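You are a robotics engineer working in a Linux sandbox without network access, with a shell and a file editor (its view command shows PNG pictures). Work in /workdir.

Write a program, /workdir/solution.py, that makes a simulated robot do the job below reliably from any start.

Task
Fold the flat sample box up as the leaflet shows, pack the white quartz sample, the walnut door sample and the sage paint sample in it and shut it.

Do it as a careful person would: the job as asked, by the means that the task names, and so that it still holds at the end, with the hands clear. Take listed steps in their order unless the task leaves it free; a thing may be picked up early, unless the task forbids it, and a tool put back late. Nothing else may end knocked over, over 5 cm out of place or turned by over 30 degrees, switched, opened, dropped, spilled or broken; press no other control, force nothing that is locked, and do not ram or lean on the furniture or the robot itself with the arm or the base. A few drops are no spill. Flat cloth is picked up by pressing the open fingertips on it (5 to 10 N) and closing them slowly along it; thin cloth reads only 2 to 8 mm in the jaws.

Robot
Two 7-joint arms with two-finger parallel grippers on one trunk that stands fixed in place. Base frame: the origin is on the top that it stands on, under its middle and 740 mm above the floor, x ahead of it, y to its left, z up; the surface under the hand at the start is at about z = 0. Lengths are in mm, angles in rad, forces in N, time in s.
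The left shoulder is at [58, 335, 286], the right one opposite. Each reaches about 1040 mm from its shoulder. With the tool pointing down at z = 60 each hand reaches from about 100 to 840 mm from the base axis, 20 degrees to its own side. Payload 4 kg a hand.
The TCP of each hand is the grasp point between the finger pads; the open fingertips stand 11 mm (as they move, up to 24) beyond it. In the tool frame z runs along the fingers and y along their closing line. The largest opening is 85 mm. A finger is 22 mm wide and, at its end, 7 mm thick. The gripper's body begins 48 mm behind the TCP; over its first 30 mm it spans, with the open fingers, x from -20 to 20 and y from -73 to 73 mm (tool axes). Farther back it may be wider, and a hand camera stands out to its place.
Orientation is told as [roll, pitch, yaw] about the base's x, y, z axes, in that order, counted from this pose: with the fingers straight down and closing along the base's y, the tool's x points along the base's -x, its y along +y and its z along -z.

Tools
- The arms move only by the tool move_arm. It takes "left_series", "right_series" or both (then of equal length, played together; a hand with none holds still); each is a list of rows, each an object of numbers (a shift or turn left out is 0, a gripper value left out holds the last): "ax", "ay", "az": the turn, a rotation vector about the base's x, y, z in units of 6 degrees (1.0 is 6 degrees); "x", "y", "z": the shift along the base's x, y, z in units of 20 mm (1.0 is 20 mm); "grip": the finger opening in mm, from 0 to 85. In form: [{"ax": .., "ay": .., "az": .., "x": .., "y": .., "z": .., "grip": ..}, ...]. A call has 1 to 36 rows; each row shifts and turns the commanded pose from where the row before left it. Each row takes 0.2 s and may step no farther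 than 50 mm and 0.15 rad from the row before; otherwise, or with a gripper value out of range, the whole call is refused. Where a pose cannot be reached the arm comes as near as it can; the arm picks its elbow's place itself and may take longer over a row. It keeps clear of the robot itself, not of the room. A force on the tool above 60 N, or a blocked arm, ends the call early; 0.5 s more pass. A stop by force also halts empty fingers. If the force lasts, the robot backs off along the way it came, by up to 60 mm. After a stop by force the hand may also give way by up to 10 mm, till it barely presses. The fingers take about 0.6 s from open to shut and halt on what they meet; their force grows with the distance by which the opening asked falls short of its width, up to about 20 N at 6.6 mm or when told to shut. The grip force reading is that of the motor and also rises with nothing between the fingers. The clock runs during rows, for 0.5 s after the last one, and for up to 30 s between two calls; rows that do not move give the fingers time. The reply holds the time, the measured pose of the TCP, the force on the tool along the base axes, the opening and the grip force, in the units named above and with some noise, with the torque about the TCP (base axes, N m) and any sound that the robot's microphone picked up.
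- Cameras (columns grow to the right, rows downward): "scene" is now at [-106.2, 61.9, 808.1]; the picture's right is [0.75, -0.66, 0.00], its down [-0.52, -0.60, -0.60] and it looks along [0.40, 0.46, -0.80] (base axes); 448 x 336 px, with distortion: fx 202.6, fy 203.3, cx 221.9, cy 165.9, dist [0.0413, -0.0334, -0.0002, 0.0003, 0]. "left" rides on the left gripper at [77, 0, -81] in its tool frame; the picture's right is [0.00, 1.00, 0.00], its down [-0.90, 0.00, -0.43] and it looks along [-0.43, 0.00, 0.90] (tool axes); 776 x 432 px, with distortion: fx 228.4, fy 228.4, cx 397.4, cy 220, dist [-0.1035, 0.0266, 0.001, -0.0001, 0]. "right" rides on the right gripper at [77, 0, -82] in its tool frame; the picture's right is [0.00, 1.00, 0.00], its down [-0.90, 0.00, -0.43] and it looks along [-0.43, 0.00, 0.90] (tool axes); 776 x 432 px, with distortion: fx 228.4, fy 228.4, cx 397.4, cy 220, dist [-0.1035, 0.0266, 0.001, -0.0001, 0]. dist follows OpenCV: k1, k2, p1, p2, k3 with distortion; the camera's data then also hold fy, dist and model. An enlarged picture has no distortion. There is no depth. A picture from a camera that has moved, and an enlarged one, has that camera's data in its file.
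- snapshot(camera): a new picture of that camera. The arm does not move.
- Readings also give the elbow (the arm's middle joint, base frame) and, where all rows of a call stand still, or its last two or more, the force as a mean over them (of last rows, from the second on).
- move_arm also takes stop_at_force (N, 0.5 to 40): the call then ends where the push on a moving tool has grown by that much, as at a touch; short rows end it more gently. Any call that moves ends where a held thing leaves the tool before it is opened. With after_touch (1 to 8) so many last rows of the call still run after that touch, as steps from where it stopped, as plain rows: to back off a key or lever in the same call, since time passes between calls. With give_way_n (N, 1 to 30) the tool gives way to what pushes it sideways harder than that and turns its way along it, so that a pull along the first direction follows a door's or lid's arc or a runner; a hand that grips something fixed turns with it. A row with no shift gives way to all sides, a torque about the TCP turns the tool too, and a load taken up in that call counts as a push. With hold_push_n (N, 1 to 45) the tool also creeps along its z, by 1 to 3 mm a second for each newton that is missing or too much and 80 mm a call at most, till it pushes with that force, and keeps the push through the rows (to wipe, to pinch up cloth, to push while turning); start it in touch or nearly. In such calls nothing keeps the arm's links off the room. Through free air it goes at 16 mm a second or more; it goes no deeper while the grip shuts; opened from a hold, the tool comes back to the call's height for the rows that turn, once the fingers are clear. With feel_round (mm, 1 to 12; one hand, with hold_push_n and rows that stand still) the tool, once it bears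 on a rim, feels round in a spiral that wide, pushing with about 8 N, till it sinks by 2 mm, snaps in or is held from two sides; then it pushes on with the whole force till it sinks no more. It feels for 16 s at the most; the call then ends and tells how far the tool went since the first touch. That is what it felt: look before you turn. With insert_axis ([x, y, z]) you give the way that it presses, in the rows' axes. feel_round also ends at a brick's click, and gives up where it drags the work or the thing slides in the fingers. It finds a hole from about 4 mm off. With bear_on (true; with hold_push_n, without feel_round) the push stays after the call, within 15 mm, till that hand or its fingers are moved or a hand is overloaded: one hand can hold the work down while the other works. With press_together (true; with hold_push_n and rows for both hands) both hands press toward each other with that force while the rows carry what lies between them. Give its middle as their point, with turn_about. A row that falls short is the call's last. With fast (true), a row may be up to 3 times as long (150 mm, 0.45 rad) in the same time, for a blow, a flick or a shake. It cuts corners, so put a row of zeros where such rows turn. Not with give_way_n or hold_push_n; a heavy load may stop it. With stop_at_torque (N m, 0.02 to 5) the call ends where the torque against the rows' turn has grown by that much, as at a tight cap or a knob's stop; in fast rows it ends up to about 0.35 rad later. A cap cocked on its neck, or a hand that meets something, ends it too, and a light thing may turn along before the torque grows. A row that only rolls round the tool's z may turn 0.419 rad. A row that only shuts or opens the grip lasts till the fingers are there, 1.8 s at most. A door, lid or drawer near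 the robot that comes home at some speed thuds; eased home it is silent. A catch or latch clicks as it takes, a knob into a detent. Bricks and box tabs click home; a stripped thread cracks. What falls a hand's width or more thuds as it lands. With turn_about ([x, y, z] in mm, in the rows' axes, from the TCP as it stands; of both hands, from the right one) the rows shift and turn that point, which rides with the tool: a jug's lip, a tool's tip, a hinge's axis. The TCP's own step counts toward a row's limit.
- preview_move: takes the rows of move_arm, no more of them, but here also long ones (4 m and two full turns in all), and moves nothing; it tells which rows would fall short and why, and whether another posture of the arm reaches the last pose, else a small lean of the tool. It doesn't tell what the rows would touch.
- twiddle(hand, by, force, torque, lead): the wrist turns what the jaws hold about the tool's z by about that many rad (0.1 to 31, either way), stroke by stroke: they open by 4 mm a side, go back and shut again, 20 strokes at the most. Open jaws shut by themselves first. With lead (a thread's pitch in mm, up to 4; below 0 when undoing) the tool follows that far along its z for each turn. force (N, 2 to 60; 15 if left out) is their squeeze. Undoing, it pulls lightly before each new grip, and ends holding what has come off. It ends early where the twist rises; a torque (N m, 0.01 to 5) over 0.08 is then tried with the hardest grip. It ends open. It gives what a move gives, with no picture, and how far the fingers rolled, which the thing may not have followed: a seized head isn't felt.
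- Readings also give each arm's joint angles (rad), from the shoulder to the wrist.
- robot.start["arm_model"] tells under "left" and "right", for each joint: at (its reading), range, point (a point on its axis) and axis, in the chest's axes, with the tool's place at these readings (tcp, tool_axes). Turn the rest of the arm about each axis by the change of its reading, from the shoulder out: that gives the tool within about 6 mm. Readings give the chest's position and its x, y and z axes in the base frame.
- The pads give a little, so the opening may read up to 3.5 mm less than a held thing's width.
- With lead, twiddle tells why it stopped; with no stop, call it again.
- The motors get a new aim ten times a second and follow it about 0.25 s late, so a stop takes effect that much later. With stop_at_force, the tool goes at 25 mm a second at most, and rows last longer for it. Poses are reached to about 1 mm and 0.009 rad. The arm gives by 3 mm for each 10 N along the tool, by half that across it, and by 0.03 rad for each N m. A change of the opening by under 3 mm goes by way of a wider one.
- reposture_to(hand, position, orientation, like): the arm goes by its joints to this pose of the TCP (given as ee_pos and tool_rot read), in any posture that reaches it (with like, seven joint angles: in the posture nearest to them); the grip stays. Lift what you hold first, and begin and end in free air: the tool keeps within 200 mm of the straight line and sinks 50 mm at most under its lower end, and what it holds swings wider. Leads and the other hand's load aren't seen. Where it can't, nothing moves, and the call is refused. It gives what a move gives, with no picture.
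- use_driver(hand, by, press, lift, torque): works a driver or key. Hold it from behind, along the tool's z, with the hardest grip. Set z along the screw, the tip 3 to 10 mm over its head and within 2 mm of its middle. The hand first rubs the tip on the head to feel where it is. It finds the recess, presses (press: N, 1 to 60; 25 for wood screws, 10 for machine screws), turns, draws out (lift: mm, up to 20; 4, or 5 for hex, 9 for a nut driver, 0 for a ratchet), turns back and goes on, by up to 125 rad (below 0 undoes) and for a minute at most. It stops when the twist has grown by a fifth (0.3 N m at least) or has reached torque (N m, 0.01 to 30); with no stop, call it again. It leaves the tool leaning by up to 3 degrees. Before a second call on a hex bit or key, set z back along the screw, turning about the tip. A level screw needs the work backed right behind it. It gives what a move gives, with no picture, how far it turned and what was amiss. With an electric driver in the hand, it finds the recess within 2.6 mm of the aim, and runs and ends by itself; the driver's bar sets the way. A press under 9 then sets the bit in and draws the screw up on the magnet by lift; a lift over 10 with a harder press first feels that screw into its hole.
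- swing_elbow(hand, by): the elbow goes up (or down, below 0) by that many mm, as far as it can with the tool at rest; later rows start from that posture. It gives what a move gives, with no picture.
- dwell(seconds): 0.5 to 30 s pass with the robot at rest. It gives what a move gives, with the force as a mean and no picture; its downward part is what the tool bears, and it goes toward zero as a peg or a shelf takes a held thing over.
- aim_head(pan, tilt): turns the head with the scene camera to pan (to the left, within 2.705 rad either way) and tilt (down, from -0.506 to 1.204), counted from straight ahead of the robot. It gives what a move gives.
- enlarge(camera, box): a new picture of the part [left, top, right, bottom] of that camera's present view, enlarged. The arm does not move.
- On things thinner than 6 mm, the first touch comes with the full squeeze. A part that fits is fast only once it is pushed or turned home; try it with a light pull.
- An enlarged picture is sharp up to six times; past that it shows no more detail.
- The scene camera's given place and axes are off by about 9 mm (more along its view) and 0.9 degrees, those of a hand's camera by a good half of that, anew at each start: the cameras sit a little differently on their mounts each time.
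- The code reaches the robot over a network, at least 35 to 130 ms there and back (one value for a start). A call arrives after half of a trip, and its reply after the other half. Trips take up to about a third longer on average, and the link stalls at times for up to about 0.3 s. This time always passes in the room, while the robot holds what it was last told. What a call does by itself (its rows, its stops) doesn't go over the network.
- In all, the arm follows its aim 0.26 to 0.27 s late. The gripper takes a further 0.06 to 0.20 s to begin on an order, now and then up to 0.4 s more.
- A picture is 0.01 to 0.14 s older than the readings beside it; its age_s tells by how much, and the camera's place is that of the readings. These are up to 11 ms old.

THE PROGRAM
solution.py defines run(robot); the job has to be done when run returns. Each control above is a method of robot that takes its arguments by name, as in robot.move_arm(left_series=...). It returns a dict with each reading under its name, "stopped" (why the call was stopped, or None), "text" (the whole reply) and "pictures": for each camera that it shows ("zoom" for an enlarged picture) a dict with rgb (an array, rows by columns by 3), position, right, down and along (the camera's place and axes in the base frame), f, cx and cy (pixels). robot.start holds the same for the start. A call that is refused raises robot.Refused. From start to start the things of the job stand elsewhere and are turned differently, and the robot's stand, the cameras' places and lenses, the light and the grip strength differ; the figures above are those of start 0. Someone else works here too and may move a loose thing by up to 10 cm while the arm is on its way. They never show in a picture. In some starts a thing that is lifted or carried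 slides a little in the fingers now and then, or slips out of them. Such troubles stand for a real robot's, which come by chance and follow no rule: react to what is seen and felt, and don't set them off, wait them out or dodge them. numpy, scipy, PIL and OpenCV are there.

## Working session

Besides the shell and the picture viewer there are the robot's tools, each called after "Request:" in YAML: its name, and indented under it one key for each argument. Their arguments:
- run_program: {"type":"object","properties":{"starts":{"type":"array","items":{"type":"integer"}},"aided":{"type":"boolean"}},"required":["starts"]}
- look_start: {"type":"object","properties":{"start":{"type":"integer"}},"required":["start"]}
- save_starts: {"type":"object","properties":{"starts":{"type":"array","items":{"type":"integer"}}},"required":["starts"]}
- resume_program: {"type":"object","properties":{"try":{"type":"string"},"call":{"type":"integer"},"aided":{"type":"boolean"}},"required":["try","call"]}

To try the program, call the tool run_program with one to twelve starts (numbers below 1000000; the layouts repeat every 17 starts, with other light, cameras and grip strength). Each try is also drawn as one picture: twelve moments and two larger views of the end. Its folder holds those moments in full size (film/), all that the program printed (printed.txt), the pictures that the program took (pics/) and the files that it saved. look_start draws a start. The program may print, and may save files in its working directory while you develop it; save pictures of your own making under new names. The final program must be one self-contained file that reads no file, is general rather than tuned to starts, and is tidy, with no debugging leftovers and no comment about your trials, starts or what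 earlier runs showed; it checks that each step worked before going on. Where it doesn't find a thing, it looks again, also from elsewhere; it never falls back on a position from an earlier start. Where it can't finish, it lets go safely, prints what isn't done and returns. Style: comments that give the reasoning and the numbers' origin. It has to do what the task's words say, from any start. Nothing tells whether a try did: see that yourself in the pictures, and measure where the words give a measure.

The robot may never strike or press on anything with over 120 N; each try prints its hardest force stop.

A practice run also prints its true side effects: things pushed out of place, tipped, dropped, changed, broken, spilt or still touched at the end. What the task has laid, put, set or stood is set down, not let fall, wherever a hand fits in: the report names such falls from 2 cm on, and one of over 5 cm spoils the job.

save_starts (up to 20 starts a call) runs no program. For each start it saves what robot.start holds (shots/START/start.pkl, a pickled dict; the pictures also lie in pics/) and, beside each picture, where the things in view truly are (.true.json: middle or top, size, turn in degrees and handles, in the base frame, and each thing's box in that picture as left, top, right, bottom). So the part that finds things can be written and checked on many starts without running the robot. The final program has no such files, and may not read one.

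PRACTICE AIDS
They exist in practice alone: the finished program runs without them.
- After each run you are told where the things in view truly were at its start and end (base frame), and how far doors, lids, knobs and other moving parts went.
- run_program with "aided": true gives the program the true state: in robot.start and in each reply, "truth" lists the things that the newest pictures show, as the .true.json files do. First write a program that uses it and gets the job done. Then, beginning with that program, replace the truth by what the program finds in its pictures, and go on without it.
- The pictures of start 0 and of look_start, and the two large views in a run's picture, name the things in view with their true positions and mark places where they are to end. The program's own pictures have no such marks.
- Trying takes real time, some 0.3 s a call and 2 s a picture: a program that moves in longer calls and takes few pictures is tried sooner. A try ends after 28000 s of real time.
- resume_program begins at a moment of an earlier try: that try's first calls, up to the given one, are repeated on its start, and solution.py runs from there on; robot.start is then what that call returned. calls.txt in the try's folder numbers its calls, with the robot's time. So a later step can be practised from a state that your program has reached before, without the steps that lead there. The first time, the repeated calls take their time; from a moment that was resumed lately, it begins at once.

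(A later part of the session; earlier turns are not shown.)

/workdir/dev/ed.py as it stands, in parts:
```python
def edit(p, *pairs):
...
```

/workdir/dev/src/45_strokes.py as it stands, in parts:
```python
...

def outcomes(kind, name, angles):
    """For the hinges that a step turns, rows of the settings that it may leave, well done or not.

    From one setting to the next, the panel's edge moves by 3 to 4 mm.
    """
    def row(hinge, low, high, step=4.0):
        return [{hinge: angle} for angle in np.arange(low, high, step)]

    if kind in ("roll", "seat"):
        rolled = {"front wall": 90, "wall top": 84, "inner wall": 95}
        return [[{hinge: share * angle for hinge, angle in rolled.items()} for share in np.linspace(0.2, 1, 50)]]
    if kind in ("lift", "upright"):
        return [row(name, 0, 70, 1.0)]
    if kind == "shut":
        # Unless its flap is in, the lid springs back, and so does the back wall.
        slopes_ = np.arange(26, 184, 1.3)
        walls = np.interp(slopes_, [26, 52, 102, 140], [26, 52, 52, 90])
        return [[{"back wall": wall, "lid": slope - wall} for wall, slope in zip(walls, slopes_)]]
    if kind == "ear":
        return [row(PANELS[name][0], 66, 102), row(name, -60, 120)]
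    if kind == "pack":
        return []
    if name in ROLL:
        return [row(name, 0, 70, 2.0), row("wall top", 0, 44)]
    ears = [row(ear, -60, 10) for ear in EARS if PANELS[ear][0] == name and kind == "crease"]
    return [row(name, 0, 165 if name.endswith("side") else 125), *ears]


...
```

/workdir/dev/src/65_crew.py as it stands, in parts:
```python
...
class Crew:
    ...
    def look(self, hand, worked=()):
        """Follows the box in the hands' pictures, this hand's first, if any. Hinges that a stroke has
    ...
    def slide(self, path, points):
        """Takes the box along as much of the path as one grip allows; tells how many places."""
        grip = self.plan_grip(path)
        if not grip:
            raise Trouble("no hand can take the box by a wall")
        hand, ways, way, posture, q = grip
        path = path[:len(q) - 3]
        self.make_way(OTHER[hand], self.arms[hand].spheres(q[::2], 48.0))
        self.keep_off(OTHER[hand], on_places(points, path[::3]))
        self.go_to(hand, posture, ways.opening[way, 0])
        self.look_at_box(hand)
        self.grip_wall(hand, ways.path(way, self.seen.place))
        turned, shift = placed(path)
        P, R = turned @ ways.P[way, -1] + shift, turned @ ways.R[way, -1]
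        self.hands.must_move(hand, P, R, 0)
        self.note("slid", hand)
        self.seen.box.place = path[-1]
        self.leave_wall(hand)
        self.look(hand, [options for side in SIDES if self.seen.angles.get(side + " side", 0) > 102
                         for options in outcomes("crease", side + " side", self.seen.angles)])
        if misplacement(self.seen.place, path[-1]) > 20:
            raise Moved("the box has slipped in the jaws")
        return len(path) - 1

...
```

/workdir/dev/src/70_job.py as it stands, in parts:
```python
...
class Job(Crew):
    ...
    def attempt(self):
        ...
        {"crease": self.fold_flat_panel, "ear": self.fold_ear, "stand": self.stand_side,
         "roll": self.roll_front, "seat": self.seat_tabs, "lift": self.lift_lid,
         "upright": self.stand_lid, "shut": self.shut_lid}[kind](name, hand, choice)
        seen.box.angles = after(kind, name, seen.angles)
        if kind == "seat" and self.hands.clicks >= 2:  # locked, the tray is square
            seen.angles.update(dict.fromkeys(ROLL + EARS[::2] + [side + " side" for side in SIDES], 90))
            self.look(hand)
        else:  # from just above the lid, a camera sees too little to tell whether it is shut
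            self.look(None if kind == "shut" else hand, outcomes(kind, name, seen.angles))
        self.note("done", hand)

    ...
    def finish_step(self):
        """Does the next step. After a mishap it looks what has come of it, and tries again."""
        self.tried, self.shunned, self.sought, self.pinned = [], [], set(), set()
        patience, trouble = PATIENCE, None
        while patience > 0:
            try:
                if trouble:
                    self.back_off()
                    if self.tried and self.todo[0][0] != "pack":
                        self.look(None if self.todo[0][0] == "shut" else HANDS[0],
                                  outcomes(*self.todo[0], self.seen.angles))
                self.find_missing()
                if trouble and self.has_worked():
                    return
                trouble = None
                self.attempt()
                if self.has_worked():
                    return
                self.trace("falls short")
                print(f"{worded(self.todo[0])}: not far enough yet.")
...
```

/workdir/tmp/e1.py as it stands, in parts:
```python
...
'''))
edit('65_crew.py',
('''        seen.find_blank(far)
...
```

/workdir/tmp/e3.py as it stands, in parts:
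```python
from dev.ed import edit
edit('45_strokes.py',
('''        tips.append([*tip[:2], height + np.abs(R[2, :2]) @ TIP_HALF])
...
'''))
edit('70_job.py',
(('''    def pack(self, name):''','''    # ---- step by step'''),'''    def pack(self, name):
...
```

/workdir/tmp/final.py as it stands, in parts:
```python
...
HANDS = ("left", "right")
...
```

```bash
cd /workdir; grep -n "outcomes(" dev/src/*.py dev/mock2.py | cut -c1-170; cat > /tmp/e5.py <<'E'
from dev.ed import edit
edit('45_strokes.py',('def outcomes(kind, name, angles):','def outcomes(kind, name):'))
edit('65_crew.py',('outcomes("crease", side + " side", self.seen.angles)','outcomes("crease", side + " side")'))
edit('70_job.py',('outcomes(kind, name, seen.angles))','outcomes(kind, name))'),
 ('''                        self.look(None if self.todo[0][0] == "shut" else HANDS[0],
                                  outcomes(*self.todo[0], self.seen.angles))
''','''                        self.look(None if self.todo[0][0] == "shut" else HANDS[0], outcomes(*self.todo[0]))
'''))
E
dev/py /tmp/e5.py; python3 dev/final.py tmp/final.py; dev/mockall.sh 0 1 | cut -c1-400; dev/build.sh dev/watch.py
```

```text
dev/src/45_strokes.py:433:def outcomes(kind, name, angles):
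dev/src/45_strokes.py:470:def all_outcomes(angles, but):
dev/src/65_crew.py:231:        folds = [*worked, *all_outcomes(seen.angles, [name for options in worked for name in options[0]])]
dev/src/65_crew.py:532:                         for options in outcomes("crease", side + " side", self.seen.angles)])
dev/src/70_job.py:289:            self.look(None if kind == "shut" else hand, outcomes(kind, name, seen.angles))
dev/src/70_job.py:318:                                  outcomes(*self.todo[0], self.seen.angles))
unused in lift_lid {'name'}
unused in seat_tabs {'name'}
unused in shut_lid {'name'}
3328 lines
0 cr2r cr37 (sal) [503,-52,-51]l ea130l ea153l st175l ea193r ea235r st253r cr293l ro331l se372l cr395 (sal) [686,132,-36]r cr483r cr523l li560l up607r pa662 (whl) pa697 (wal) pa725 (sal) sh767l The box is folded, packed and shut. calls 375 cpu 16
1 cr2 (sal) <drag -60,40> <drag -20,20>l cr120 (whr) (sal) [259,99,26] (whr)l ea302 (whl)r ea371l st427r ea450r ea489r st551r cr571r ro614 (whl) (war) (sal) [339,299,63]l se782l cr804r cr838r cr889r li936r up976r pa1027 (whl) pa1068 (war) pa1106 (sal) sh1142l The box is folded, packed and shut. calls 573 cpu 27
```

Request:
run_program:
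  starts: [72,73,75,76,77,78,80,81,83,87,88,103]
  aided: true

```text
start 72: the program ran to its end; ended at 1218 s after 613 calls; force stops 0; side effects: none; picture: runs/069_start72/film.png
truly, at the start (base frame, mm): flat sample box middle [317.0, 380.0, 2.0], turned 113.0 degrees; white quartz sample middle [366.0, 665.0, 10.0], turned 52.0 degrees; flat sample box inside top [316.0, 379.0, 3.0], turned 113.0 degrees; walnut door sample middle [523.0, 580.0, 10.0], turned 104.0 degrees; sage paint sample middle [668.0, 421.0, 10.0], turned 148.0 degrees; sample box leaflet middle [493.0, 70.0, 133.0], turned -131.0 degrees; flat sample box left back ear middle [252.0, 224.0, 2.0], turned to 0.0 degrees (shut 90.0, open 0.0); flat sample box left side middle [364.0, 272.0, 2.0], turned to 0.0 degrees (shut 90.0, open 0.0); flat sample box front wall middle [430.0, 428.0, 2.0], turned to -0.0 degrees (shut 90.0, open 0.0); flat sample box right front ear middle [383.0, 536.0, 2.0], turned to -0.0 degrees (shut 90.0, open 0.0); flat sample box right side middle [271.0, 487.0, 2.0], turned to 0.0 degrees (shut 90.0, open 0.0); flat sample box wall top middle [456.0, 440.0, 2.0], turned to -0.0 degrees (shut 90.0, open 0.0); flat sample box inner wall middle [482.0, 451.0, 2.0], turned to 0.0 degrees (shut 90.0, open 0.0); flat sample box left lid wing middle [137.0, 185.0, 2.0], turned to 0.0 degrees (shut 90.0, open 0.0); flat sample box left front ear middle [476.0, 321.0, 2.0], turned to -0.0 degrees (shut 90.0, open 0.0); flat sample box back wall middle [205.0, 331.0, 2.0], turned to -0.0 degrees (shut 90.0, open 0.0)
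truly, at the end (base frame, mm): flat sample box middle [226.0, 143.0, 2.0], turned -23.0 degrees; flat sample box inside top [227.0, 144.0, 3.0], turned -23.0 degrees; flat sample box lid middle [229.0, 149.0, 55.0], turned to 91.0 degrees (shut 90.0, open 0.0); flat sample box right lid wing middle [304.0, 113.0, 35.0], turned to 98.8 degrees (shut 90.0, open 0.0); flat sample box back wall middle [264.0, 233.0, 27.0], turned to 87.7 degrees (shut 90.0, open 0.0); flat sample box right side middle [310.0, 107.0, 27.0], turned to 90.1 degrees (shut 90.0, open 0.0); flat sample box left lid wing middle [150.0, 178.0, 35.0], turned to 99.9 degrees (shut 90.0, open 0.0); flat sample box wall top middle [189.0, 57.0, 53.0], turned to 90.2 degrees (shut 90.0, open 0.0); flat sample box lid flap middle [192.0, 64.0, 35.0], turned to 88.5 degrees (shut 90.0, open 0.0); flat sample box left side middle [142.0, 179.0, 27.0], turned to 89.9 degrees (shut 90.0, open 0.0); flat sample box inner wall middle [191.0, 60.0, 27.0], turned to 89.0 degrees (shut 90.0, open 0.0); flat sample box front wall middle [188.0, 54.0, 27.0], turned to 89.4 degrees (shut 90.0, open 0.0); sample box leaflet middle [493.0, 70.0, 133.0], turned -131.0 degrees
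truly, parts that move: flat sample box left back ear turns from 90 (shut) to 0 (open) degrees: 0 at the start, -76.8 to 156.5 on the way, 90.3 at the end; flat sample box left side turns from 90 (shut) to 0 (open) degrees: 0 at the start, 0 to 160.5 on the way, 89.9 at the end; flat sample box front wall turns from 90 (shut) to 0 (open) degrees: -0 at the start, -0 to 90.5 on the way, 89.4 at the end; flat sample box right front ear turns from 90 (shut) to 0 (open) degrees: -0 at the start, -78 to 156.7 on the way, 89.6 at the end; flat sample box right side turns from 90 (shut) to 0 (open) degrees: 0 at the start, 0 to 160.8 on the way, 90.1 at the end; flat sample box wall top turns from 90 (shut) to 0 (open) degrees: -0 at the start, -0 to 98.2 on the way, 90.2 at the end; flat sample box inner wall turns from 90 (shut) to 0 (open) degrees: 0 at the start, 0 to 109.4 on the way, 89 at the end; flat sample box left lid wing turns from 90 (shut) to 0 (open) degrees: 0 at the start, 0 to 172 on the way, 99.9 at the end
The box is folded, packed and shut.

start 73: the program ran to its end; ended at 65 s after 35 calls; force stops 0; side effects: none; picture: runs/069_start73/film.png
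truly, at the start (base frame, mm): flat sample box middle [331.0, 408.0, 2.0], turned 113.0 degrees; white quartz sample middle [370.0, 646.0, 10.0], turned -139.0 degrees; flat sample box inside top [330.0, 407.0, 3.0], turned 113.0 degrees; walnut door sample middle [577.0, 280.0, 10.0], turned -64.0 degrees; sage paint sample middle [720.0, 407.0, 10.0], turned -128.0 degrees; sample box leaflet middle [399.0, 44.0, 133.0], turned -131.0 degrees; flat sample box right front ear middle [398.0, 563.0, 2.0], turned to -0.0 degrees (shut 90.0, open 0.0); flat sample box inner wall middle [496.0, 478.0, 2.0], turned to 0.0 degrees (shut 90.0, open 0.0); flat sample box wall top middle [470.0, 467.0, 2.0], turned to -0.0 degrees (shut 90.0, open 0.0); flat sample box front wall middle [444.0, 456.0, 2.0], turned to -0.0 degrees (shut 90.0, open 0.0); flat sample box right side middle [285.0, 515.0, 2.0], turned to 0.0 degrees (shut 90.0, open 0.0); flat sample box left front ear middle [490.0, 348.0, 2.0], turned to -0.0 degrees (shut 90.0, open 0.0); flat sample box left back ear middle [265.0, 252.0, 2.0], turned to 0.0 degrees (shut 90.0, open 0.0); flat sample box right back ear middle [173.0, 467.0, 2.0], turned to 0.0 degrees (shut 90.0, open 0.0); flat sample box left side middle [377.0, 300.0, 2.0], turned to 0.0 degrees (shut 90.0, open 0.0); flat sample box back wall middle [219.0, 360.0, 2.0], turned to -0.0 degrees (shut 90.0, open 0.0)
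truly, at the end (base frame, mm): flat sample box middle [331.0, 408.0, 2.0], turned 113.0 degrees; white quartz sample middle [370.0, 646.0, 10.0], turned -139.0 degrees; flat sample box inside top [330.0, 407.0, 3.0], turned 113.0 degrees; walnut door sample middle [577.0, 280.0, 10.0], turned -64.0 degrees; sage paint sample middle [720.0, 407.0, 10.0], turned -128.0 degrees
truly, parts that move: flat sample box right front ear turns from 90 (shut) to 0 (open) degrees: -0 at the start, -0 to -0 on the way, -0 at the end; flat sample box inner wall turns from 90 (shut) to 0 (open) degrees: 0 at the start, 0 to 0 on the way, 0 at the end; flat sample box wall top turns from 90 (shut) to 0 (open) degrees: -0 at the start, -0 to -0 on the way, -0 at the end; flat sample box front wall turns from 90 (shut) to 0 (open) degrees: -0 at the start, -0 to -0 on the way, -0 at the end; flat sample box right side turns from 90 (shut) to 0 (open) degrees: 0 at the start, 0 to 0 on the way, 0 at the end; flat sample box left front ear turns from 90 (shut) to 0 (open) degrees: -0 at the start, -0 to -0 on the way, -0 at the end; flat sample box left back ear turns from 90 (shut) to 0 (open) degrees: 0 at the start, 0 to 0 on the way, 0 at the end; flat sample box right back ear turns from 90 (shut) to 0 (open) degrees: 0 at the start, 0 to 0 on the way, 0 at the end
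Gave up: the left hand was stopped: out of reach. Not done: crease the right side, crease the left side, fold in the right back ear, fold in the right front ear, square the right side, fold in the left front ear, fold in the left back ear, square the left side, crease the front wall, roll in the front wall, press home the front wall, crease the lid flap, crease the left lid wing, crease the right lid wing, lift the back wall, raise the back wall, pack the white quartz sample, pack the walnut door sample, pack the sage paint sample, shut the lid.

start 75: the program ran to its end; ended at 1399 s after 735 calls; force stops 0; side effects: none; picture: runs/069_start75/film.png
truly, at the start (base frame, mm): flat sample box middle [268.0, 349.0, 2.0], turned 128.0 degrees; white quartz sample middle [459.0, 538.0, 10.0], turned 54.0 degrees; flat sample box inside top [266.0, 348.0, 3.0], turned 128.0 degrees; walnut door sample middle [350.0, 639.0, 10.0], turned -130.0 degrees; sage paint sample middle [638.0, 297.0, 10.0], turned -149.0 degrees; sample box leaflet middle [358.0, -58.0, 133.0], turned -142.0 degrees; flat sample box left back ear middle [244.0, 182.0, 2.0], turned to 0.0 degrees (shut 90.0, open 0.0); flat sample box left side middle [340.0, 257.0, 2.0], turned to 0.0 degrees (shut 90.0, open 0.0); flat sample box inner wall middle [409.0, 460.0, 2.0], turned to 0.0 degrees (shut 90.0, open 0.0); flat sample box wall top middle [387.0, 442.0, 2.0], turned to -0.0 degrees (shut 90.0, open 0.0); flat sample box front wall middle [364.0, 425.0, 2.0], turned to -0.0 degrees (shut 90.0, open 0.0); flat sample box left lid wing middle [142.0, 115.0, 2.0], turned to 0.0 degrees (shut 90.0, open 0.0); flat sample box right front ear middle [292.0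, 517.0, 2.0], turned to -0.0 degrees (shut 90.0, open 0.0); flat sample box left front ear middle [436.0, 332.0, 2.0], turned to -0.0 degrees (shut 90.0, open 0.0); flat sample box back wall middle [171.0, 274.0, 2.0], turned to -0.0 degrees (shut 90.0, open 0.0); flat sample box right side middle [196.0, 442.0, 2.0], turned to 0.0 degrees (shut 90.0, open 0.0)
truly, at the end (base frame, mm): flat sample box inside top [423.0, 325.0, 3.0], turned 135.0 degrees; flat sample box lid middle [420.0, 321.0, 55.0], turned to 91.1 degrees (shut 90.0, open 0.0); flat sample box left lid wing middle [481.0, 264.0, 35.0], turned to 99.2 degrees (shut 90.0, open 0.0); flat sample box back wall middle [355.0, 257.0, 27.0], turned to 87.6 degrees (shut 90.0, open 0.0); flat sample box left side middle [489.0, 261.0, 27.0], turned to 89.8 degrees (shut 90.0, open 0.0); flat sample box wall top middle [491.0, 391.0, 52.0], turned to 91.6 degrees (shut 90.0, open 0.0); flat sample box right lid wing middle [364.0, 383.0, 35.0], turned to 100.0 degrees (shut 90.0, open 0.0); flat sample box lid flap middle [485.0, 386.0, 36.0], turned to 88.4 degrees (shut 90.0, open 0.0); flat sample box right side middle [360.0, 391.0, 27.0], turned to 89.9 degrees (shut 90.0, open 0.0); flat sample box inner wall middle [488.0, 389.0, 27.0], turned to 87.6 degrees (shut 90.0, open 0.0); flat sample box front wall middle [494.0, 394.0, 27.0], turned to 89.4 degrees (shut 90.0, open 0.0); sample box leaflet middle [358.0, -58.0, 133.0], turned -142.0 degrees
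truly, parts that move: flat sample box left back ear turns from 90 (shut) to 0 (open) degrees: 0 at the start, -76.9 to 154.5 on the way, 89.7 at the end; flat sample box left side turns from 90 (shut) to 0 (open) degrees: 0 at the start, 0 to 160.5 on the way, 89.8 at the end; flat sample box inner wall turns from 90 (shut) to 0 (open) degrees: 0 at the start, 0 to 107.7 on the way, 87.6 at the end; flat sample box wall top turns from 90 (shut) to 0 (open) degrees: -0 at the start, -0 to 98.1 on the way, 91.6 at the end; flat sample box front wall turns from 90 (shut) to 0 (open) degrees: -0 at the start, -0 to 90.5 on the way, 89.4 at the end; flat sample box left lid wing turns from 90 (shut) to 0 (open) degrees: 0 at the start, 0 to 172 on the way, 99.2 at the end; flat sample box right front ear turns from 90 (shut) to 0 (open) degrees: -0 at the start, -78.3 to 151.1 on the way, 89.6 at the end; flat sample box left front ear turns from 90 (shut) to 0 (open) degrees: -0 at the start, -77 to 151.1 on the way, 89.6 at the end
fold in the right back ear: the arms cannot get at it.
fold in the left back ear: the arms cannot get at it.
fold in the left back ear: the left hand was stopped: stopped in row 13 (left hand): the held thing left the tool; the commanded pose is now the measured one.
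fold in the left back ear: the walnut door sample has slipped out of the jaws.
The box is folded, packed and shut.

start 76: the program ran to its end; ended at 1282 s after 661 calls; force stops 0; side effects: none; picture: runs/069_start76/film.png
truly, at the start (base frame, mm): flat sample box middle [301.0, 419.0, 2.0], turned 145.0 degrees; white quartz sample middle [505.0, 603.0, 10.0], turned 46.0 degrees; flat sample box inside top [300.0, 417.0, 3.0], turned 145.0 degrees; walnut door sample middle [703.0, 453.0, 10.0], turned 128.0 degrees; sage paint sample middle [547.0, 380.0, 10.0], turned 72.0 degrees; sample box leaflet middle [408.0, 44.0, 133.0], turned -141.0 degrees; flat sample box left lid wing middle [252.0, 158.0, 2.0], turned to 0.0 degrees (shut 90.0, open 0.0); flat sample box left back ear middle [328.0, 252.0, 2.0], turned to 0.0 degrees (shut 90.0, open 0.0); flat sample box left front ear middle [467.0, 453.0, 2.0], turned to -0.0 degrees (shut 90.0, open 0.0); flat sample box inner wall middle [403.0, 566.0, 2.0], turned to 0.0 degrees (shut 90.0, open 0.0); flat sample box wall top middle [387.0, 543.0, 2.0], turned to -0.0 degrees (shut 90.0, open 0.0); flat sample box front wall middle [371.0, 519.0, 2.0], turned to -0.0 degrees (shut 90.0, open 0.0); flat sample box lid middle [165.0, 222.0, 2.0], turned to 0.0 degrees (shut 90.0, open 0.0); flat sample box left side middle [398.0, 352.0, 2.0], turned to 0.0 degrees (shut 90.0, open 0.0); flat sample box lid flap middle [102.0, 129.0, 2.0], turned to 0.0 degrees (shut 90.0, open 0.0); flat sample box right front ear middle [274.0, 586.0, 2.0], turned to -0.0 degrees (shut 90.0, open 0.0)
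truly, at the end (base frame, mm): flat sample box lid middle [373.0, 373.0, 56.0], turned to 90.6 degrees (shut 90.0, open 0.0); flat sample box left lid wing middle [291.0, 393.0, 36.0], turned to 99.8 degrees (shut 90.0, open 0.0); flat sample box back wall middle [398.0, 460.0, 27.0], turned to 87.4 degrees (shut 90.0, open 0.0); flat sample box left side middle [283.0, 392.0, 27.0], turned to 89.9 degrees (shut 90.0, open 0.0); flat sample box wall top middle [345.0, 276.0, 53.0], turned to 90.5 degrees (shut 90.0, open 0.0); flat sample box right lid wing middle [452.0, 346.0, 36.0], turned to 99.7 degrees (shut 90.0, open 0.0); flat sample box lid flap middle [347.0, 284.0, 38.0], turned to 88.7 degrees (shut 90.0, open 0.0); flat sample box right side middle [459.0, 341.0, 27.0], turned to 90.1 degrees (shut 90.0, open 0.0); flat sample box inner wall middle [346.0, 280.0, 27.0], turned to 88.7 degrees (shut 90.0, open 0.0); flat sample box front wall middle [344.0, 273.0, 27.0], turned to 89.4 degrees (shut 90.0, open 0.0); sample box leaflet middle [408.0, 44.0, 133.0], turned -141.0 degrees
truly, parts that move: flat sample box left lid wing turns from 90 (shut) to 0 (open) degrees: 0 at the start, 0 to 172 on the way, 99.8 at the end; flat sample box left back ear turns from 90 (shut) to 0 (open) degrees: 0 at the start, -76.6 to 152 on the way, 89.4 at the end; flat sample box left front ear turns from 90 (shut) to 0 (open) degrees: -0 at the start, -76.7 to 151.5 on the way, 89.6 at the end; flat sample box inner wall turns from 90 (shut) to 0 (open) degrees: 0 at the start, 0 to 109.5 on the way, 88.7 at the end; flat sample box wall top turns from 90 (shut) to 0 (open) degrees: -0 at the start, -0 to 97.7 on the way, 90.5 at the end; flat sample box front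 wall turns from 90 (shut) to 0 (open) degrees: -0 at the start, -0 to 90.4 on the way, 89.4 at the end; flat sample box lid turns from 90 (shut) to 0 (open) degrees: 0 at the start, -12.6 to 91 on the way, 90.6 at the end; flat sample box left side turns from 90 (shut) to 0 (open) degrees: 0 at the start, 0 to 160.5 on the way, 89.9 at the end
pack the white quartz sample: the left hand was stopped: stopped in row 25 (left hand): the held thing left the tool; the commanded pose is now the measured one.
pack the walnut door sample: no hand can take it to the box.
The box is folded, packed and shut.

start 77: the program ran to its end; ended at 1143 s after 625 calls; force stops 0; side effects: none; picture: runs/069_start77/film.png
truly, at the start (base frame, mm): flat sample box middle [312.0, 362.0, 2.0], turned 108.0 degrees; white quartz sample middle [632.0, 616.0, 10.0], turned -45.0 degrees; flat sample box inside top [310.0, 361.0, 3.0], turned 108.0 degrees; walnut door sample middle [422.0, 663.0, 10.0], turned 16.0 degrees; sage paint sample middle [600.0, 354.0, 10.0], turned -135.0 degrees; sample box leaflet middle [364.0, 30.0, 133.0], turned -142.0 degrees; flat sample box left side middle [348.0, 250.0, 2.0], turned to 0.0 degrees (shut 90.0, open 0.0); flat sample box right front ear middle [392.0, 511.0, 2.0], turned to -0.0 degrees (shut 90.0, open 0.0); flat sample box left back ear middle [233.0, 213.0, 2.0], turned to 0.0 degrees (shut 90.0, open 0.0); flat sample box inner wall middle [483.0, 417.0, 2.0], turned to 0.0 degrees (shut 90.0, open 0.0); flat sample box wall top middle [456.0, 409.0, 2.0], turned to -0.0 degrees (shut 90.0, open 0.0); flat sample box front wall middle [428.0, 400.0, 2.0], turned to -0.0 degrees (shut 90.0, open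 0.0); flat sample box left front ear middle [465.0, 288.0, 2.0], turned to -0.0 degrees (shut 90.0, open 0.0); flat sample box right side middle [276.0, 473.0, 2.0], turned to 0.0 degrees (shut 90.0, open 0.0); flat sample box left lid wing middle [115.0, 184.0, 2.0], turned to 0.0 degrees (shut 90.0, open 0.0); flat sample box back wall middle [196.0, 324.0, 2.0], turned to -0.0 degrees (shut 90.0, open 0.0)
truly, at the end (base frame, mm): flat sample box middle [379.0, 354.0, 2.0], turned -31.0 degrees; flat sample box inside top [380.0, 356.0, 3.0], turned -31.0 degrees; flat sample box lid middle [383.0, 360.0, 55.0], turned to 91.0 degrees (shut 90.0, open 0.0); flat sample box right lid wing middle [452.0, 314.0, 35.0], turned to 99.6 degrees (shut 90.0, open 0.0); flat sample box right back ear middle [481.0, 402.0, 27.0], turned to 89.4 degrees (shut 90.0, open 0.0); flat sample box right side middle [458.0, 307.0, 27.0], turned to 89.3 degrees (shut 90.0, open 0.0); flat sample box back wall middle [429.0, 438.0, 27.0], turned to 87.6 degrees (shut 90.0, open 0.0); flat sample box wall top middle [331.0, 274.0, 53.0], turned to 89.3 degrees (shut 90.0, open 0.0); flat sample box lid flap middle [335.0, 281.0, 36.0], turned to 88.5 degrees (shut 90.0, open 0.0); flat sample box left lid wing middle [309.0, 400.0, 35.0], turned to 99.1 degrees (shut 90.0, open 0.0); flat sample box inner wall middle [333.0, 277.0, 28.0], turned to 89.9 degrees (shut 90.0, open 0.0); flat sample box left side middle [301.0, 402.0, 27.0], turned to 89.9 degrees (shut 90.0, open 0.0); flat sample box front wall middle [329.0, 271.0, 27.0], turned to 89.4 degrees (shut 90.0, open 0.0); sample box leaflet middle [364.0, 30.0, 133.0], turned -142.0 degrees
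truly, parts that move: flat sample box left side turns from 90 (shut) to 0 (open) degrees: 0 at the start, 0 to 160.8 on the way, 89.9 at the end; flat sample box right front ear turns from 90 (shut) to 0 (open) degrees: -0 at the start, -78 to 154.1 on the way, 89.6 at the end; flat sample box left back ear turns from 90 (shut) to 0 (open) degrees: 0 at the start, -77.5 to 158.3 on the way, 91.4 at the end; flat sample box inner wall turns from 90 (shut) to 0 (open) degrees: 0 at the start, 0 to 108.9 on the way, 89.9 at the end; flat sample box wall top turns from 90 (shut) to 0 (open) degrees: -0 at the start, -0 to 97.9 on the way, 89.3 at the end; flat sample box front wall turns from 90 (shut) to 0 (open) degrees: -0 at the start, -0 to 90.4 on the way, 89.4 at the end; flat sample box left front ear turns from 90 (shut) to 0 (open) degrees: -0 at the start, -77.5 to 152.6 on the way, 89.6 at the end; flat sample box right side turns from 90 (shut) to 0 (open) degrees: 0 at the start, 0 to 160.7 on the way, 89.3 at the end
pack the walnut door sample: no hand can take it to the box.
The box is folded, packed and shut.

start 78: the program ran to its end; ended at 1138 s after 589 calls; force stops 0; side effects: none; picture: runs/069_start78/film.png
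truly, at the start (base frame, mm): flat sample box middle [274.0, 349.0, 2.0], turned 140.0 degrees; white quartz sample middle [526.0, 492.0, 10.0], turned -91.0 degrees; flat sample box inside top [273.0, 348.0, 3.0], turned 140.0 degrees; walnut door sample middle [542.0, 698.0, 10.0], turned 23.0 degrees; sage paint sample middle [618.0, 324.0, 10.0], turned 104.0 degrees; sample box leaflet middle [449.0, 86.0, 133.0], turned -138.0 degrees; flat sample box left back ear middle [285.0, 181.0, 2.0], turned to 0.0 degrees (shut 90.0, open 0.0); flat sample box inner wall middle [391.0, 486.0, 2.0], turned to 0.0 degrees (shut 90.0, open 0.0); flat sample box left lid wing middle [199.0, 95.0, 2.0], turned to 0.0 degrees (shut 90.0, open 0.0); flat sample box wall top middle [372.0, 464.0, 2.0], turned to -0.0 degrees (shut 90.0, open 0.0); flat sample box right front ear middle [264.0, 518.0, 2.0], turned to -0.0 degrees (shut 90.0, open 0.0); flat sample box left side middle [364.0, 273.0, 2.0], turned to 0.0 degrees (shut 90.0, open 0.0); flat sample box front wall middle [353.0, 442.0, 2.0], turned to -0.0 degrees (shut 90.0, open 0.0); flat sample box back wall middle [195.0, 256.0, 2.0], turned to -0.0 degrees (shut 90.0, open 0.0); flat sample box lid middle [119.0, 167.0, 2.0], turned to 0.0 degrees (shut 90.0, open 0.0); flat sample box left front ear middle [443.0, 367.0, 2.0], turned to -0.0 degrees (shut 90.0, open 0.0)
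truly, at the end (base frame, mm): flat sample box inside top [346.0, 338.0, 3.0], turned 15.0 degrees; flat sample box lid middle [345.0, 343.0, 50.0], turned to 94.0 degrees (shut 90.0, open 0.0); flat sample box right lid wing middle [426.0, 363.0, 30.0], turned to 99.8 degrees (shut 90.0, open 0.0); flat sample box back wall middle [321.0, 431.0, 27.0], turned to 87.7 degrees (shut 90.0, open 0.0); flat sample box right side middle [435.0, 361.0, 27.0], turned to 90.0 degrees (shut 90.0, open 0.0); flat sample box wall top middle [371.0, 246.0, 53.0], turned to 90.1 degrees (shut 90.0, open 0.0); flat sample box left lid wing middle [265.0, 318.0, 30.0], turned to 99.7 degrees (shut 90.0, open 0.0); flat sample box lid flap middle [369.0, 254.0, 26.0], turned to 85.7 degrees (shut 90.0, open 0.0); flat sample box left side middle [258.0, 312.0, 27.0], turned to 89.8 degrees (shut 90.0, open 0.0); flat sample box inner wall middle [370.0, 250.0, 27.0], turned to 89.1 degrees (shut 90.0, open 0.0); flat sample box front wall middle [372.0, 243.0, 27.0], turned to 89.4 degrees (shut 90.0, open 0.0); sample box leaflet middle [449.0, 86.0, 133.0], turned -138.0 degrees
truly, parts that move: flat sample box left back ear turns from 90 (shut) to 0 (open) degrees: 0 at the start, -77.1 to 149 on the way, 89.5 at the end; flat sample box inner wall turns from 90 (shut) to 0 (open) degrees: 0 at the start, 0 to 109.1 on the way, 89.1 at the end; flat sample box left lid wing turns from 90 (shut) to 0 (open) degrees: 0 at the start, 0 to 172 on the way, 99.7 at the end; flat sample box wall top turns from 90 (shut) to 0 (open) degrees: -0 at the start, -0 to 97.7 on the way, 90.1 at the end; flat sample box right front ear turns from 90 (shut) to 0 (open) degrees: -0 at the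 start, -77.3 to 155.4 on the way, 89.6 at the end; flat sample box left side turns from 90 (shut) to 0 (open) degrees: 0 at the start, 0 to 160.6 on the way, 89.8 at the end; flat sample box front wall turns from 90 (shut) to 0 (open) degrees: -0 at the start, -0 to 90.5 on the way, 89.4 at the end; flat sample box back wall turns from 90 (shut) to 0 (open) degrees: -0 at the start, -0.2 to 90.5 on the way, 87.7 at the end
pack the walnut door sample: no hand can take it to the box.
The box is folded, packed and shut.

start 80: the program ran to its end; ended at 1249 s after 616 calls; force stops 0; side effects: none; picture: runs/069_start80/film.png
truly, at the start (base frame, mm): flat sample box middle [266.0, 427.0, 2.0], turned 125.0 degrees; white quartz sample middle [450.0, 698.0, 10.0], turned 123.0 degrees; flat sample box inside top [265.0, 426.0, 3.0], turned 125.0 degrees; walnut door sample middle [601.0, 343.0, 10.0], turned 78.0 degrees; sage paint sample middle [590.0, 537.0, 10.0], turned -76.0 degrees; sample box leaflet middle [374.0, -11.0, 133.0], turned -136.0 degrees; flat sample box inner wall middle [413.0, 531.0, 2.0], turned to 0.0 degrees (shut 90.0, open 0.0); flat sample box wall top middle [390.0, 515.0, 2.0], turned to -0.0 degrees (shut 90.0, open 0.0); flat sample box right front ear middle [298.0, 594.0, 2.0], turned to -0.0 degrees (shut 90.0, open 0.0); flat sample box front wall middle [366.0, 498.0, 2.0], turned to -0.0 degrees (shut 90.0, open 0.0); flat sample box left front ear middle [434.0, 403.0, 2.0], turned to -0.0 degrees (shut 90.0, open 0.0); flat sample box left back ear middle [235.0, 261.0, 2.0], turned to 0.0 degrees (shut 90.0, open 0.0); flat sample box right side middle [198.0, 523.0, 2.0], turned to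 0.0 degrees (shut 90.0, open 0.0); flat sample box left lid wing middle [131.0, 199.0, 2.0], turned to 0.0 degrees (shut 90.0, open 0.0); flat sample box left side middle [334.0, 332.0, 2.0], turned to 0.0 degrees (shut 90.0, open 0.0)
truly, at the end (base frame, mm): flat sample box lid middle [522.0, 353.0, 54.0], turned to 91.5 degrees (shut 90.0, open 0.0); flat sample box left lid wing middle [543.0, 272.0, 34.0], turned to 100.1 degrees (shut 90.0, open 0.0); flat sample box back wall middle [434.0, 333.0, 27.0], turned to 87.6 degrees (shut 90.0, open 0.0); flat sample box left side middle [548.0, 265.0, 27.0], turned to 90.0 degrees (shut 90.0, open 0.0); flat sample box wall top middle [620.0, 374.0, 52.0], turned to 91.9 degrees (shut 90.0, open 0.0); flat sample box right lid wing middle [508.0, 435.0, 34.0], turned to 99.5 degrees (shut 90.0, open 0.0); flat sample box lid flap middle [612.0, 372.0, 34.0], turned to 88.1 degrees (shut 90.0, open 0.0); flat sample box right side middle [510.0, 443.0, 27.0], turned to 89.9 degrees (shut 90.0, open 0.0); flat sample box inner wall middle [617.0, 373.0, 27.0], turned to 87.3 degrees (shut 90.0, open 0.0); flat sample box front wall middle [624.0, 374.0, 27.0], turned to 89.5 degrees (shut 90.0, open 0.0); sample box leaflet middle [374.0, -11.0, 133.0], turned -136.0 degrees
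truly, parts that move: flat sample box inner wall turns from 90 (shut) to 0 (open) degrees: 0 at the start, 0 to 108.6 on the way, 87.3 at the end; flat sample box wall top turns from 90 (shut) to 0 (open) degrees: -0 at the start, -0.1 to 97.6 on the way, 91.9 at the end; flat sample box right front ear turns from 90 (shut) to 0 (open) degrees: -0 at the start, -77.3 to 157.2 on the way, 89.6 at the end; flat sample box front wall turns from 90 (shut) to 0 (open) degrees: -0 at the start, -0 to 89.9 on the way, 89.5 at the end; flat sample box left front ear turns from 90 (shut) to 0 (open) degrees: -0 at the start, -77.2 to 152 on the way, 89.6 at the end; flat sample box left back ear turns from 90 (shut) to 0 (open) degrees: 0 at the start, -77.2 to 158.7 on the way, 91.4 at the end; flat sample box right side turns from 90 (shut) to 0 (open) degrees: 0 at the start, 0 to 160.5 on the way, 89.9 at the end; flat sample box left lid wing turns from 90 (shut) to 0 (open) degrees: 0 at the start, 0 to 172 on the way, 100.1 at the end
The box is folded, packed and shut.

start 81: the program ran to its end; ended at 1299 s after 638 calls; force stops 0; side effects: none; picture: runs/069_start81/film.png
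truly, at the start (base frame, mm): flat sample box middle [256.0, 413.0, 2.0], turned 139.0 degrees; white quartz sample middle [448.0, 584.0, 10.0], turned -25.0 degrees; flat sample box inside top [255.0, 411.0, 3.0], turned 139.0 degrees; walnut door sample middle [584.0, 491.0, 10.0], turned -141.0 degrees; sage paint sample middle [661.0, 383.0, 10.0], turned -157.0 degrees; sample box leaflet middle [392.0, 92.0, 133.0], turned -133.0 degrees; flat sample box inner wall middle [373.0, 549.0, 2.0], turned to 0.0 degrees (shut 90.0, open 0.0); flat sample box wall top middle [354.0, 527.0, 2.0], turned to -0.0 degrees (shut 90.0, open 0.0); flat sample box front wall middle [335.0, 505.0, 2.0], turned to -0.0 degrees (shut 90.0, open 0.0); flat sample box right front ear middle [247.0, 582.0, 2.0], turned to -0.0 degrees (shut 90.0, open 0.0); flat sample box left front ear middle [424.0, 429.0, 2.0], turned to -0.0 degrees (shut 90.0, open 0.0); flat sample box right side middle [167.0, 489.0, 2.0], turned to 0.0 degrees (shut 90.0, open 0.0); flat sample box left side middle [345.0, 336.0, 2.0], turned to 0.0 degrees (shut 90.0, open 0.0); flat sample box left lid wing middle [179.0, 159.0, 2.0], turned to 0.0 degrees (shut 90.0, open 0.0); flat sample box left back ear middle [265.0, 244.0, 2.0], turned to 0.0 degrees (shut 90.0, open 0.0)
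truly, at the end (base frame, mm): flat sample box inside top [310.0, 365.0, 3.0], turned 37.0 degrees; flat sample box lid middle [307.0, 369.0, 53.0], turned to 92.1 degrees (shut 90.0, open 0.0); flat sample box back wall middle [252.0, 441.0, 27.0], turned to 87.7 degrees (shut 90.0, open 0.0); flat sample box right lid wing middle [376.0, 417.0, 33.0], turned to 99.0 degrees (shut 90.0, open 0.0); flat sample box right side middle [384.0, 419.0, 27.0], turned to 89.6 degrees (shut 90.0, open 0.0); flat sample box left lid wing middle [242.0, 316.0, 33.0], turned to 100.0 degrees (shut 90.0, open 0.0); flat sample box wall top middle [367.0, 289.0, 53.0], turned to 89.5 degrees (shut 90.0, open 0.0); flat sample box lid flap middle [362.0, 295.0, 32.0], turned to 87.6 degrees (shut 90.0, open 0.0); flat sample box left side middle [238.0, 308.0, 27.0], turned to 89.9 degrees (shut 90.0, open 0.0); flat sample box inner wall middle [365.0, 292.0, 27.0], turned to 89.7 degrees (shut 90.0, open 0.0); flat sample box front wall middle [369.0, 286.0, 27.0], turned to 89.4 degrees (shut 90.0, open 0.0); sample box leaflet middle [392.0, 92.0, 133.0], turned -133.0 degrees
truly, parts that move: flat sample box inner wall turns from 90 (shut) to 0 (open) degrees: 0 at the start, 0 to 109.2 on the way, 89.7 at the end; flat sample box wall top turns from 90 (shut) to 0 (open) degrees: -0 at the start, -0 to 98.1 on the way, 89.5 at the end; flat sample box front wall turns from 90 (shut) to 0 (open) degrees: -0 at the start, -0 to 90.5 on the way, 89.4 at the end; flat sample box right front ear turns from 90 (shut) to 0 (open) degrees: -0 at the start, -77.6 to 157 on the way, 89.6 at the end; flat sample box left front ear turns from 90 (shut) to 0 (open) degrees: -0 at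 the start, -76.3 to 150.4 on the way, 89.6 at the end; flat sample box right side turns from 90 (shut) to 0 (open) degrees: 0 at the start, 0 to 160.7 on the way, 89.6 at the end; flat sample box left side turns from 90 (shut) to 0 (open) degrees: 0 at the start, 0 to 160.4 on the way, 89.9 at the end; flat sample box left lid wing turns from 90 (shut) to 0 (open) degrees: 0 at the start, 0 to 172 on the way, 100 at the end
lift the back wall: the arms cannot get at it.
pack the sage paint sample: the sage paint sample has been moved.
The box is folded, packed and shut.

start 83: the program ran to its end; ended at 1228 s after 648 calls; force stops 0; side effects: none; picture: runs/069_start83/film.png
truly, at the start (base frame, mm): flat sample box middle [236.0, 404.0, 2.0], turned 150.0 degrees; white quartz sample middle [412.0, 641.0, 10.0], turned 42.0 degrees; flat sample box inside top [235.0, 403.0, 3.0], turned 150.0 degrees; walnut door sample middle [487.0, 490.0, 10.0], turned -120.0 degrees; sage paint sample middle [741.0, 433.0, 10.0], turned -112.0 degrees; sample box leaflet middle [502.0, 163.0, 133.0], turned -131.0 degrees; flat sample box inner wall middle [325.0, 560.0, 2.0], turned to 0.0 degrees (shut 90.0, open 0.0); flat sample box left lid wing middle [208.0, 140.0, 2.0], turned to 0.0 degrees (shut 90.0, open 0.0); flat sample box wall top middle [311.0, 535.0, 2.0], turned to -0.0 degrees (shut 90.0, open 0.0); flat sample box left front ear middle [398.0, 452.0, 2.0], turned to -0.0 degrees (shut 90.0, open 0.0); flat sample box front wall middle [297.0, 510.0, 2.0], turned to -0.0 degrees (shut 90.0, open 0.0); flat sample box left back ear middle [277.0, 240.0, 2.0], turned to 0.0 degrees (shut 90.0, open 0.0); flat sample box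 right front ear middle [195.0, 569.0, 2.0], turned to -0.0 degrees (shut 90.0, open 0.0); flat sample box lid middle [117.0, 196.0, 2.0], turned to 0.0 degrees (shut 90.0, open 0.0); flat sample box left side middle [338.0, 346.0, 2.0], turned to 0.0 degrees (shut 90.0, open 0.0); flat sample box lid flap middle [61.0, 99.0, 2.0], turned to 0.0 degrees (shut 90.0, open 0.0)
truly, at the end (base frame, mm): flat sample box middle [340.0, 374.0, 2.0], turned 29.0 degrees; flat sample box inside top [339.0, 375.0, 3.0], turned 29.0 degrees; flat sample box lid middle [336.0, 380.0, 54.0], turned to 91.5 degrees (shut 90.0, open 0.0); flat sample box back wall middle [292.0, 459.0, 27.0], turned to 87.5 degrees (shut 90.0, open 0.0); flat sample box right lid wing middle [411.0, 418.0, 34.0], turned to 98.9 degrees (shut 90.0, open 0.0); flat sample box right side middle [420.0, 418.0, 27.0], turned to 90.0 degrees (shut 90.0, open 0.0); flat sample box left lid wing middle [265.0, 336.0, 34.0], turned to 99.6 degrees (shut 90.0, open 0.0); flat sample box wall top middle [385.0, 292.0, 53.0], turned to 89.4 degrees (shut 90.0, open 0.0); flat sample box left side middle [260.0, 330.0, 27.0], turned to 90.5 degrees (shut 90.0, open 0.0); flat sample box lid flap middle [381.0, 299.0, 34.0], turned to 88.0 degrees (shut 90.0, open 0.0); flat sample box inner wall middle [383.0, 296.0, 27.0], turned to 89.8 degrees (shut 90.0, open 0.0); flat sample box front wall middle [387.0, 289.0, 27.0], turned to 89.4 degrees (shut 90.0, open 0.0); sample box leaflet middle [502.0, 163.0, 133.0], turned -131.0 degrees
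truly, parts that move: flat sample box inner wall turns from 90 (shut) to 0 (open) degrees: 0 at the start, 0 to 109.3 on the way, 89.8 at the end; flat sample box left lid wing turns from 90 (shut) to 0 (open) degrees: 0 at the start, 0 to 172 on the way, 99.6 at the end; flat sample box wall top turns from 90 (shut) to 0 (open) degrees: -0 at the start, -0 to 97.7 on the way, 89.4 at the end; flat sample box left front ear turns from 90 (shut) to 0 (open) degrees: -0 at the start, -76.5 to 153.6 on the way, 89.6 at the end; flat sample box front wall turns from 90 (shut) to 0 (open) degrees: -0 at the start, -0 to 90.5 on the way, 89.4 at the end; flat sample box left back ear turns from 90 (shut) to 0 (open) degrees: 0 at the start, -76.5 to 156.4 on the way, 90.3 at the end; flat sample box right front ear turns from 90 (shut) to 0 (open) degrees: -0 at the start, -77.2 to 157.8 on the way, 89.6 at the end; flat sample box lid turns from 90 (shut) to 0 (open) degrees: 0 at the start, -6.9 to 91.6 on the way, 91.5 at the end
pack the white quartz sample: no hand can take it to the box.
The box is folded, packed and shut.

start 87: the program ran to its end; ended at 1276 s after 665 calls; force stops 0; side effects: none; picture: runs/069_start87/film.png
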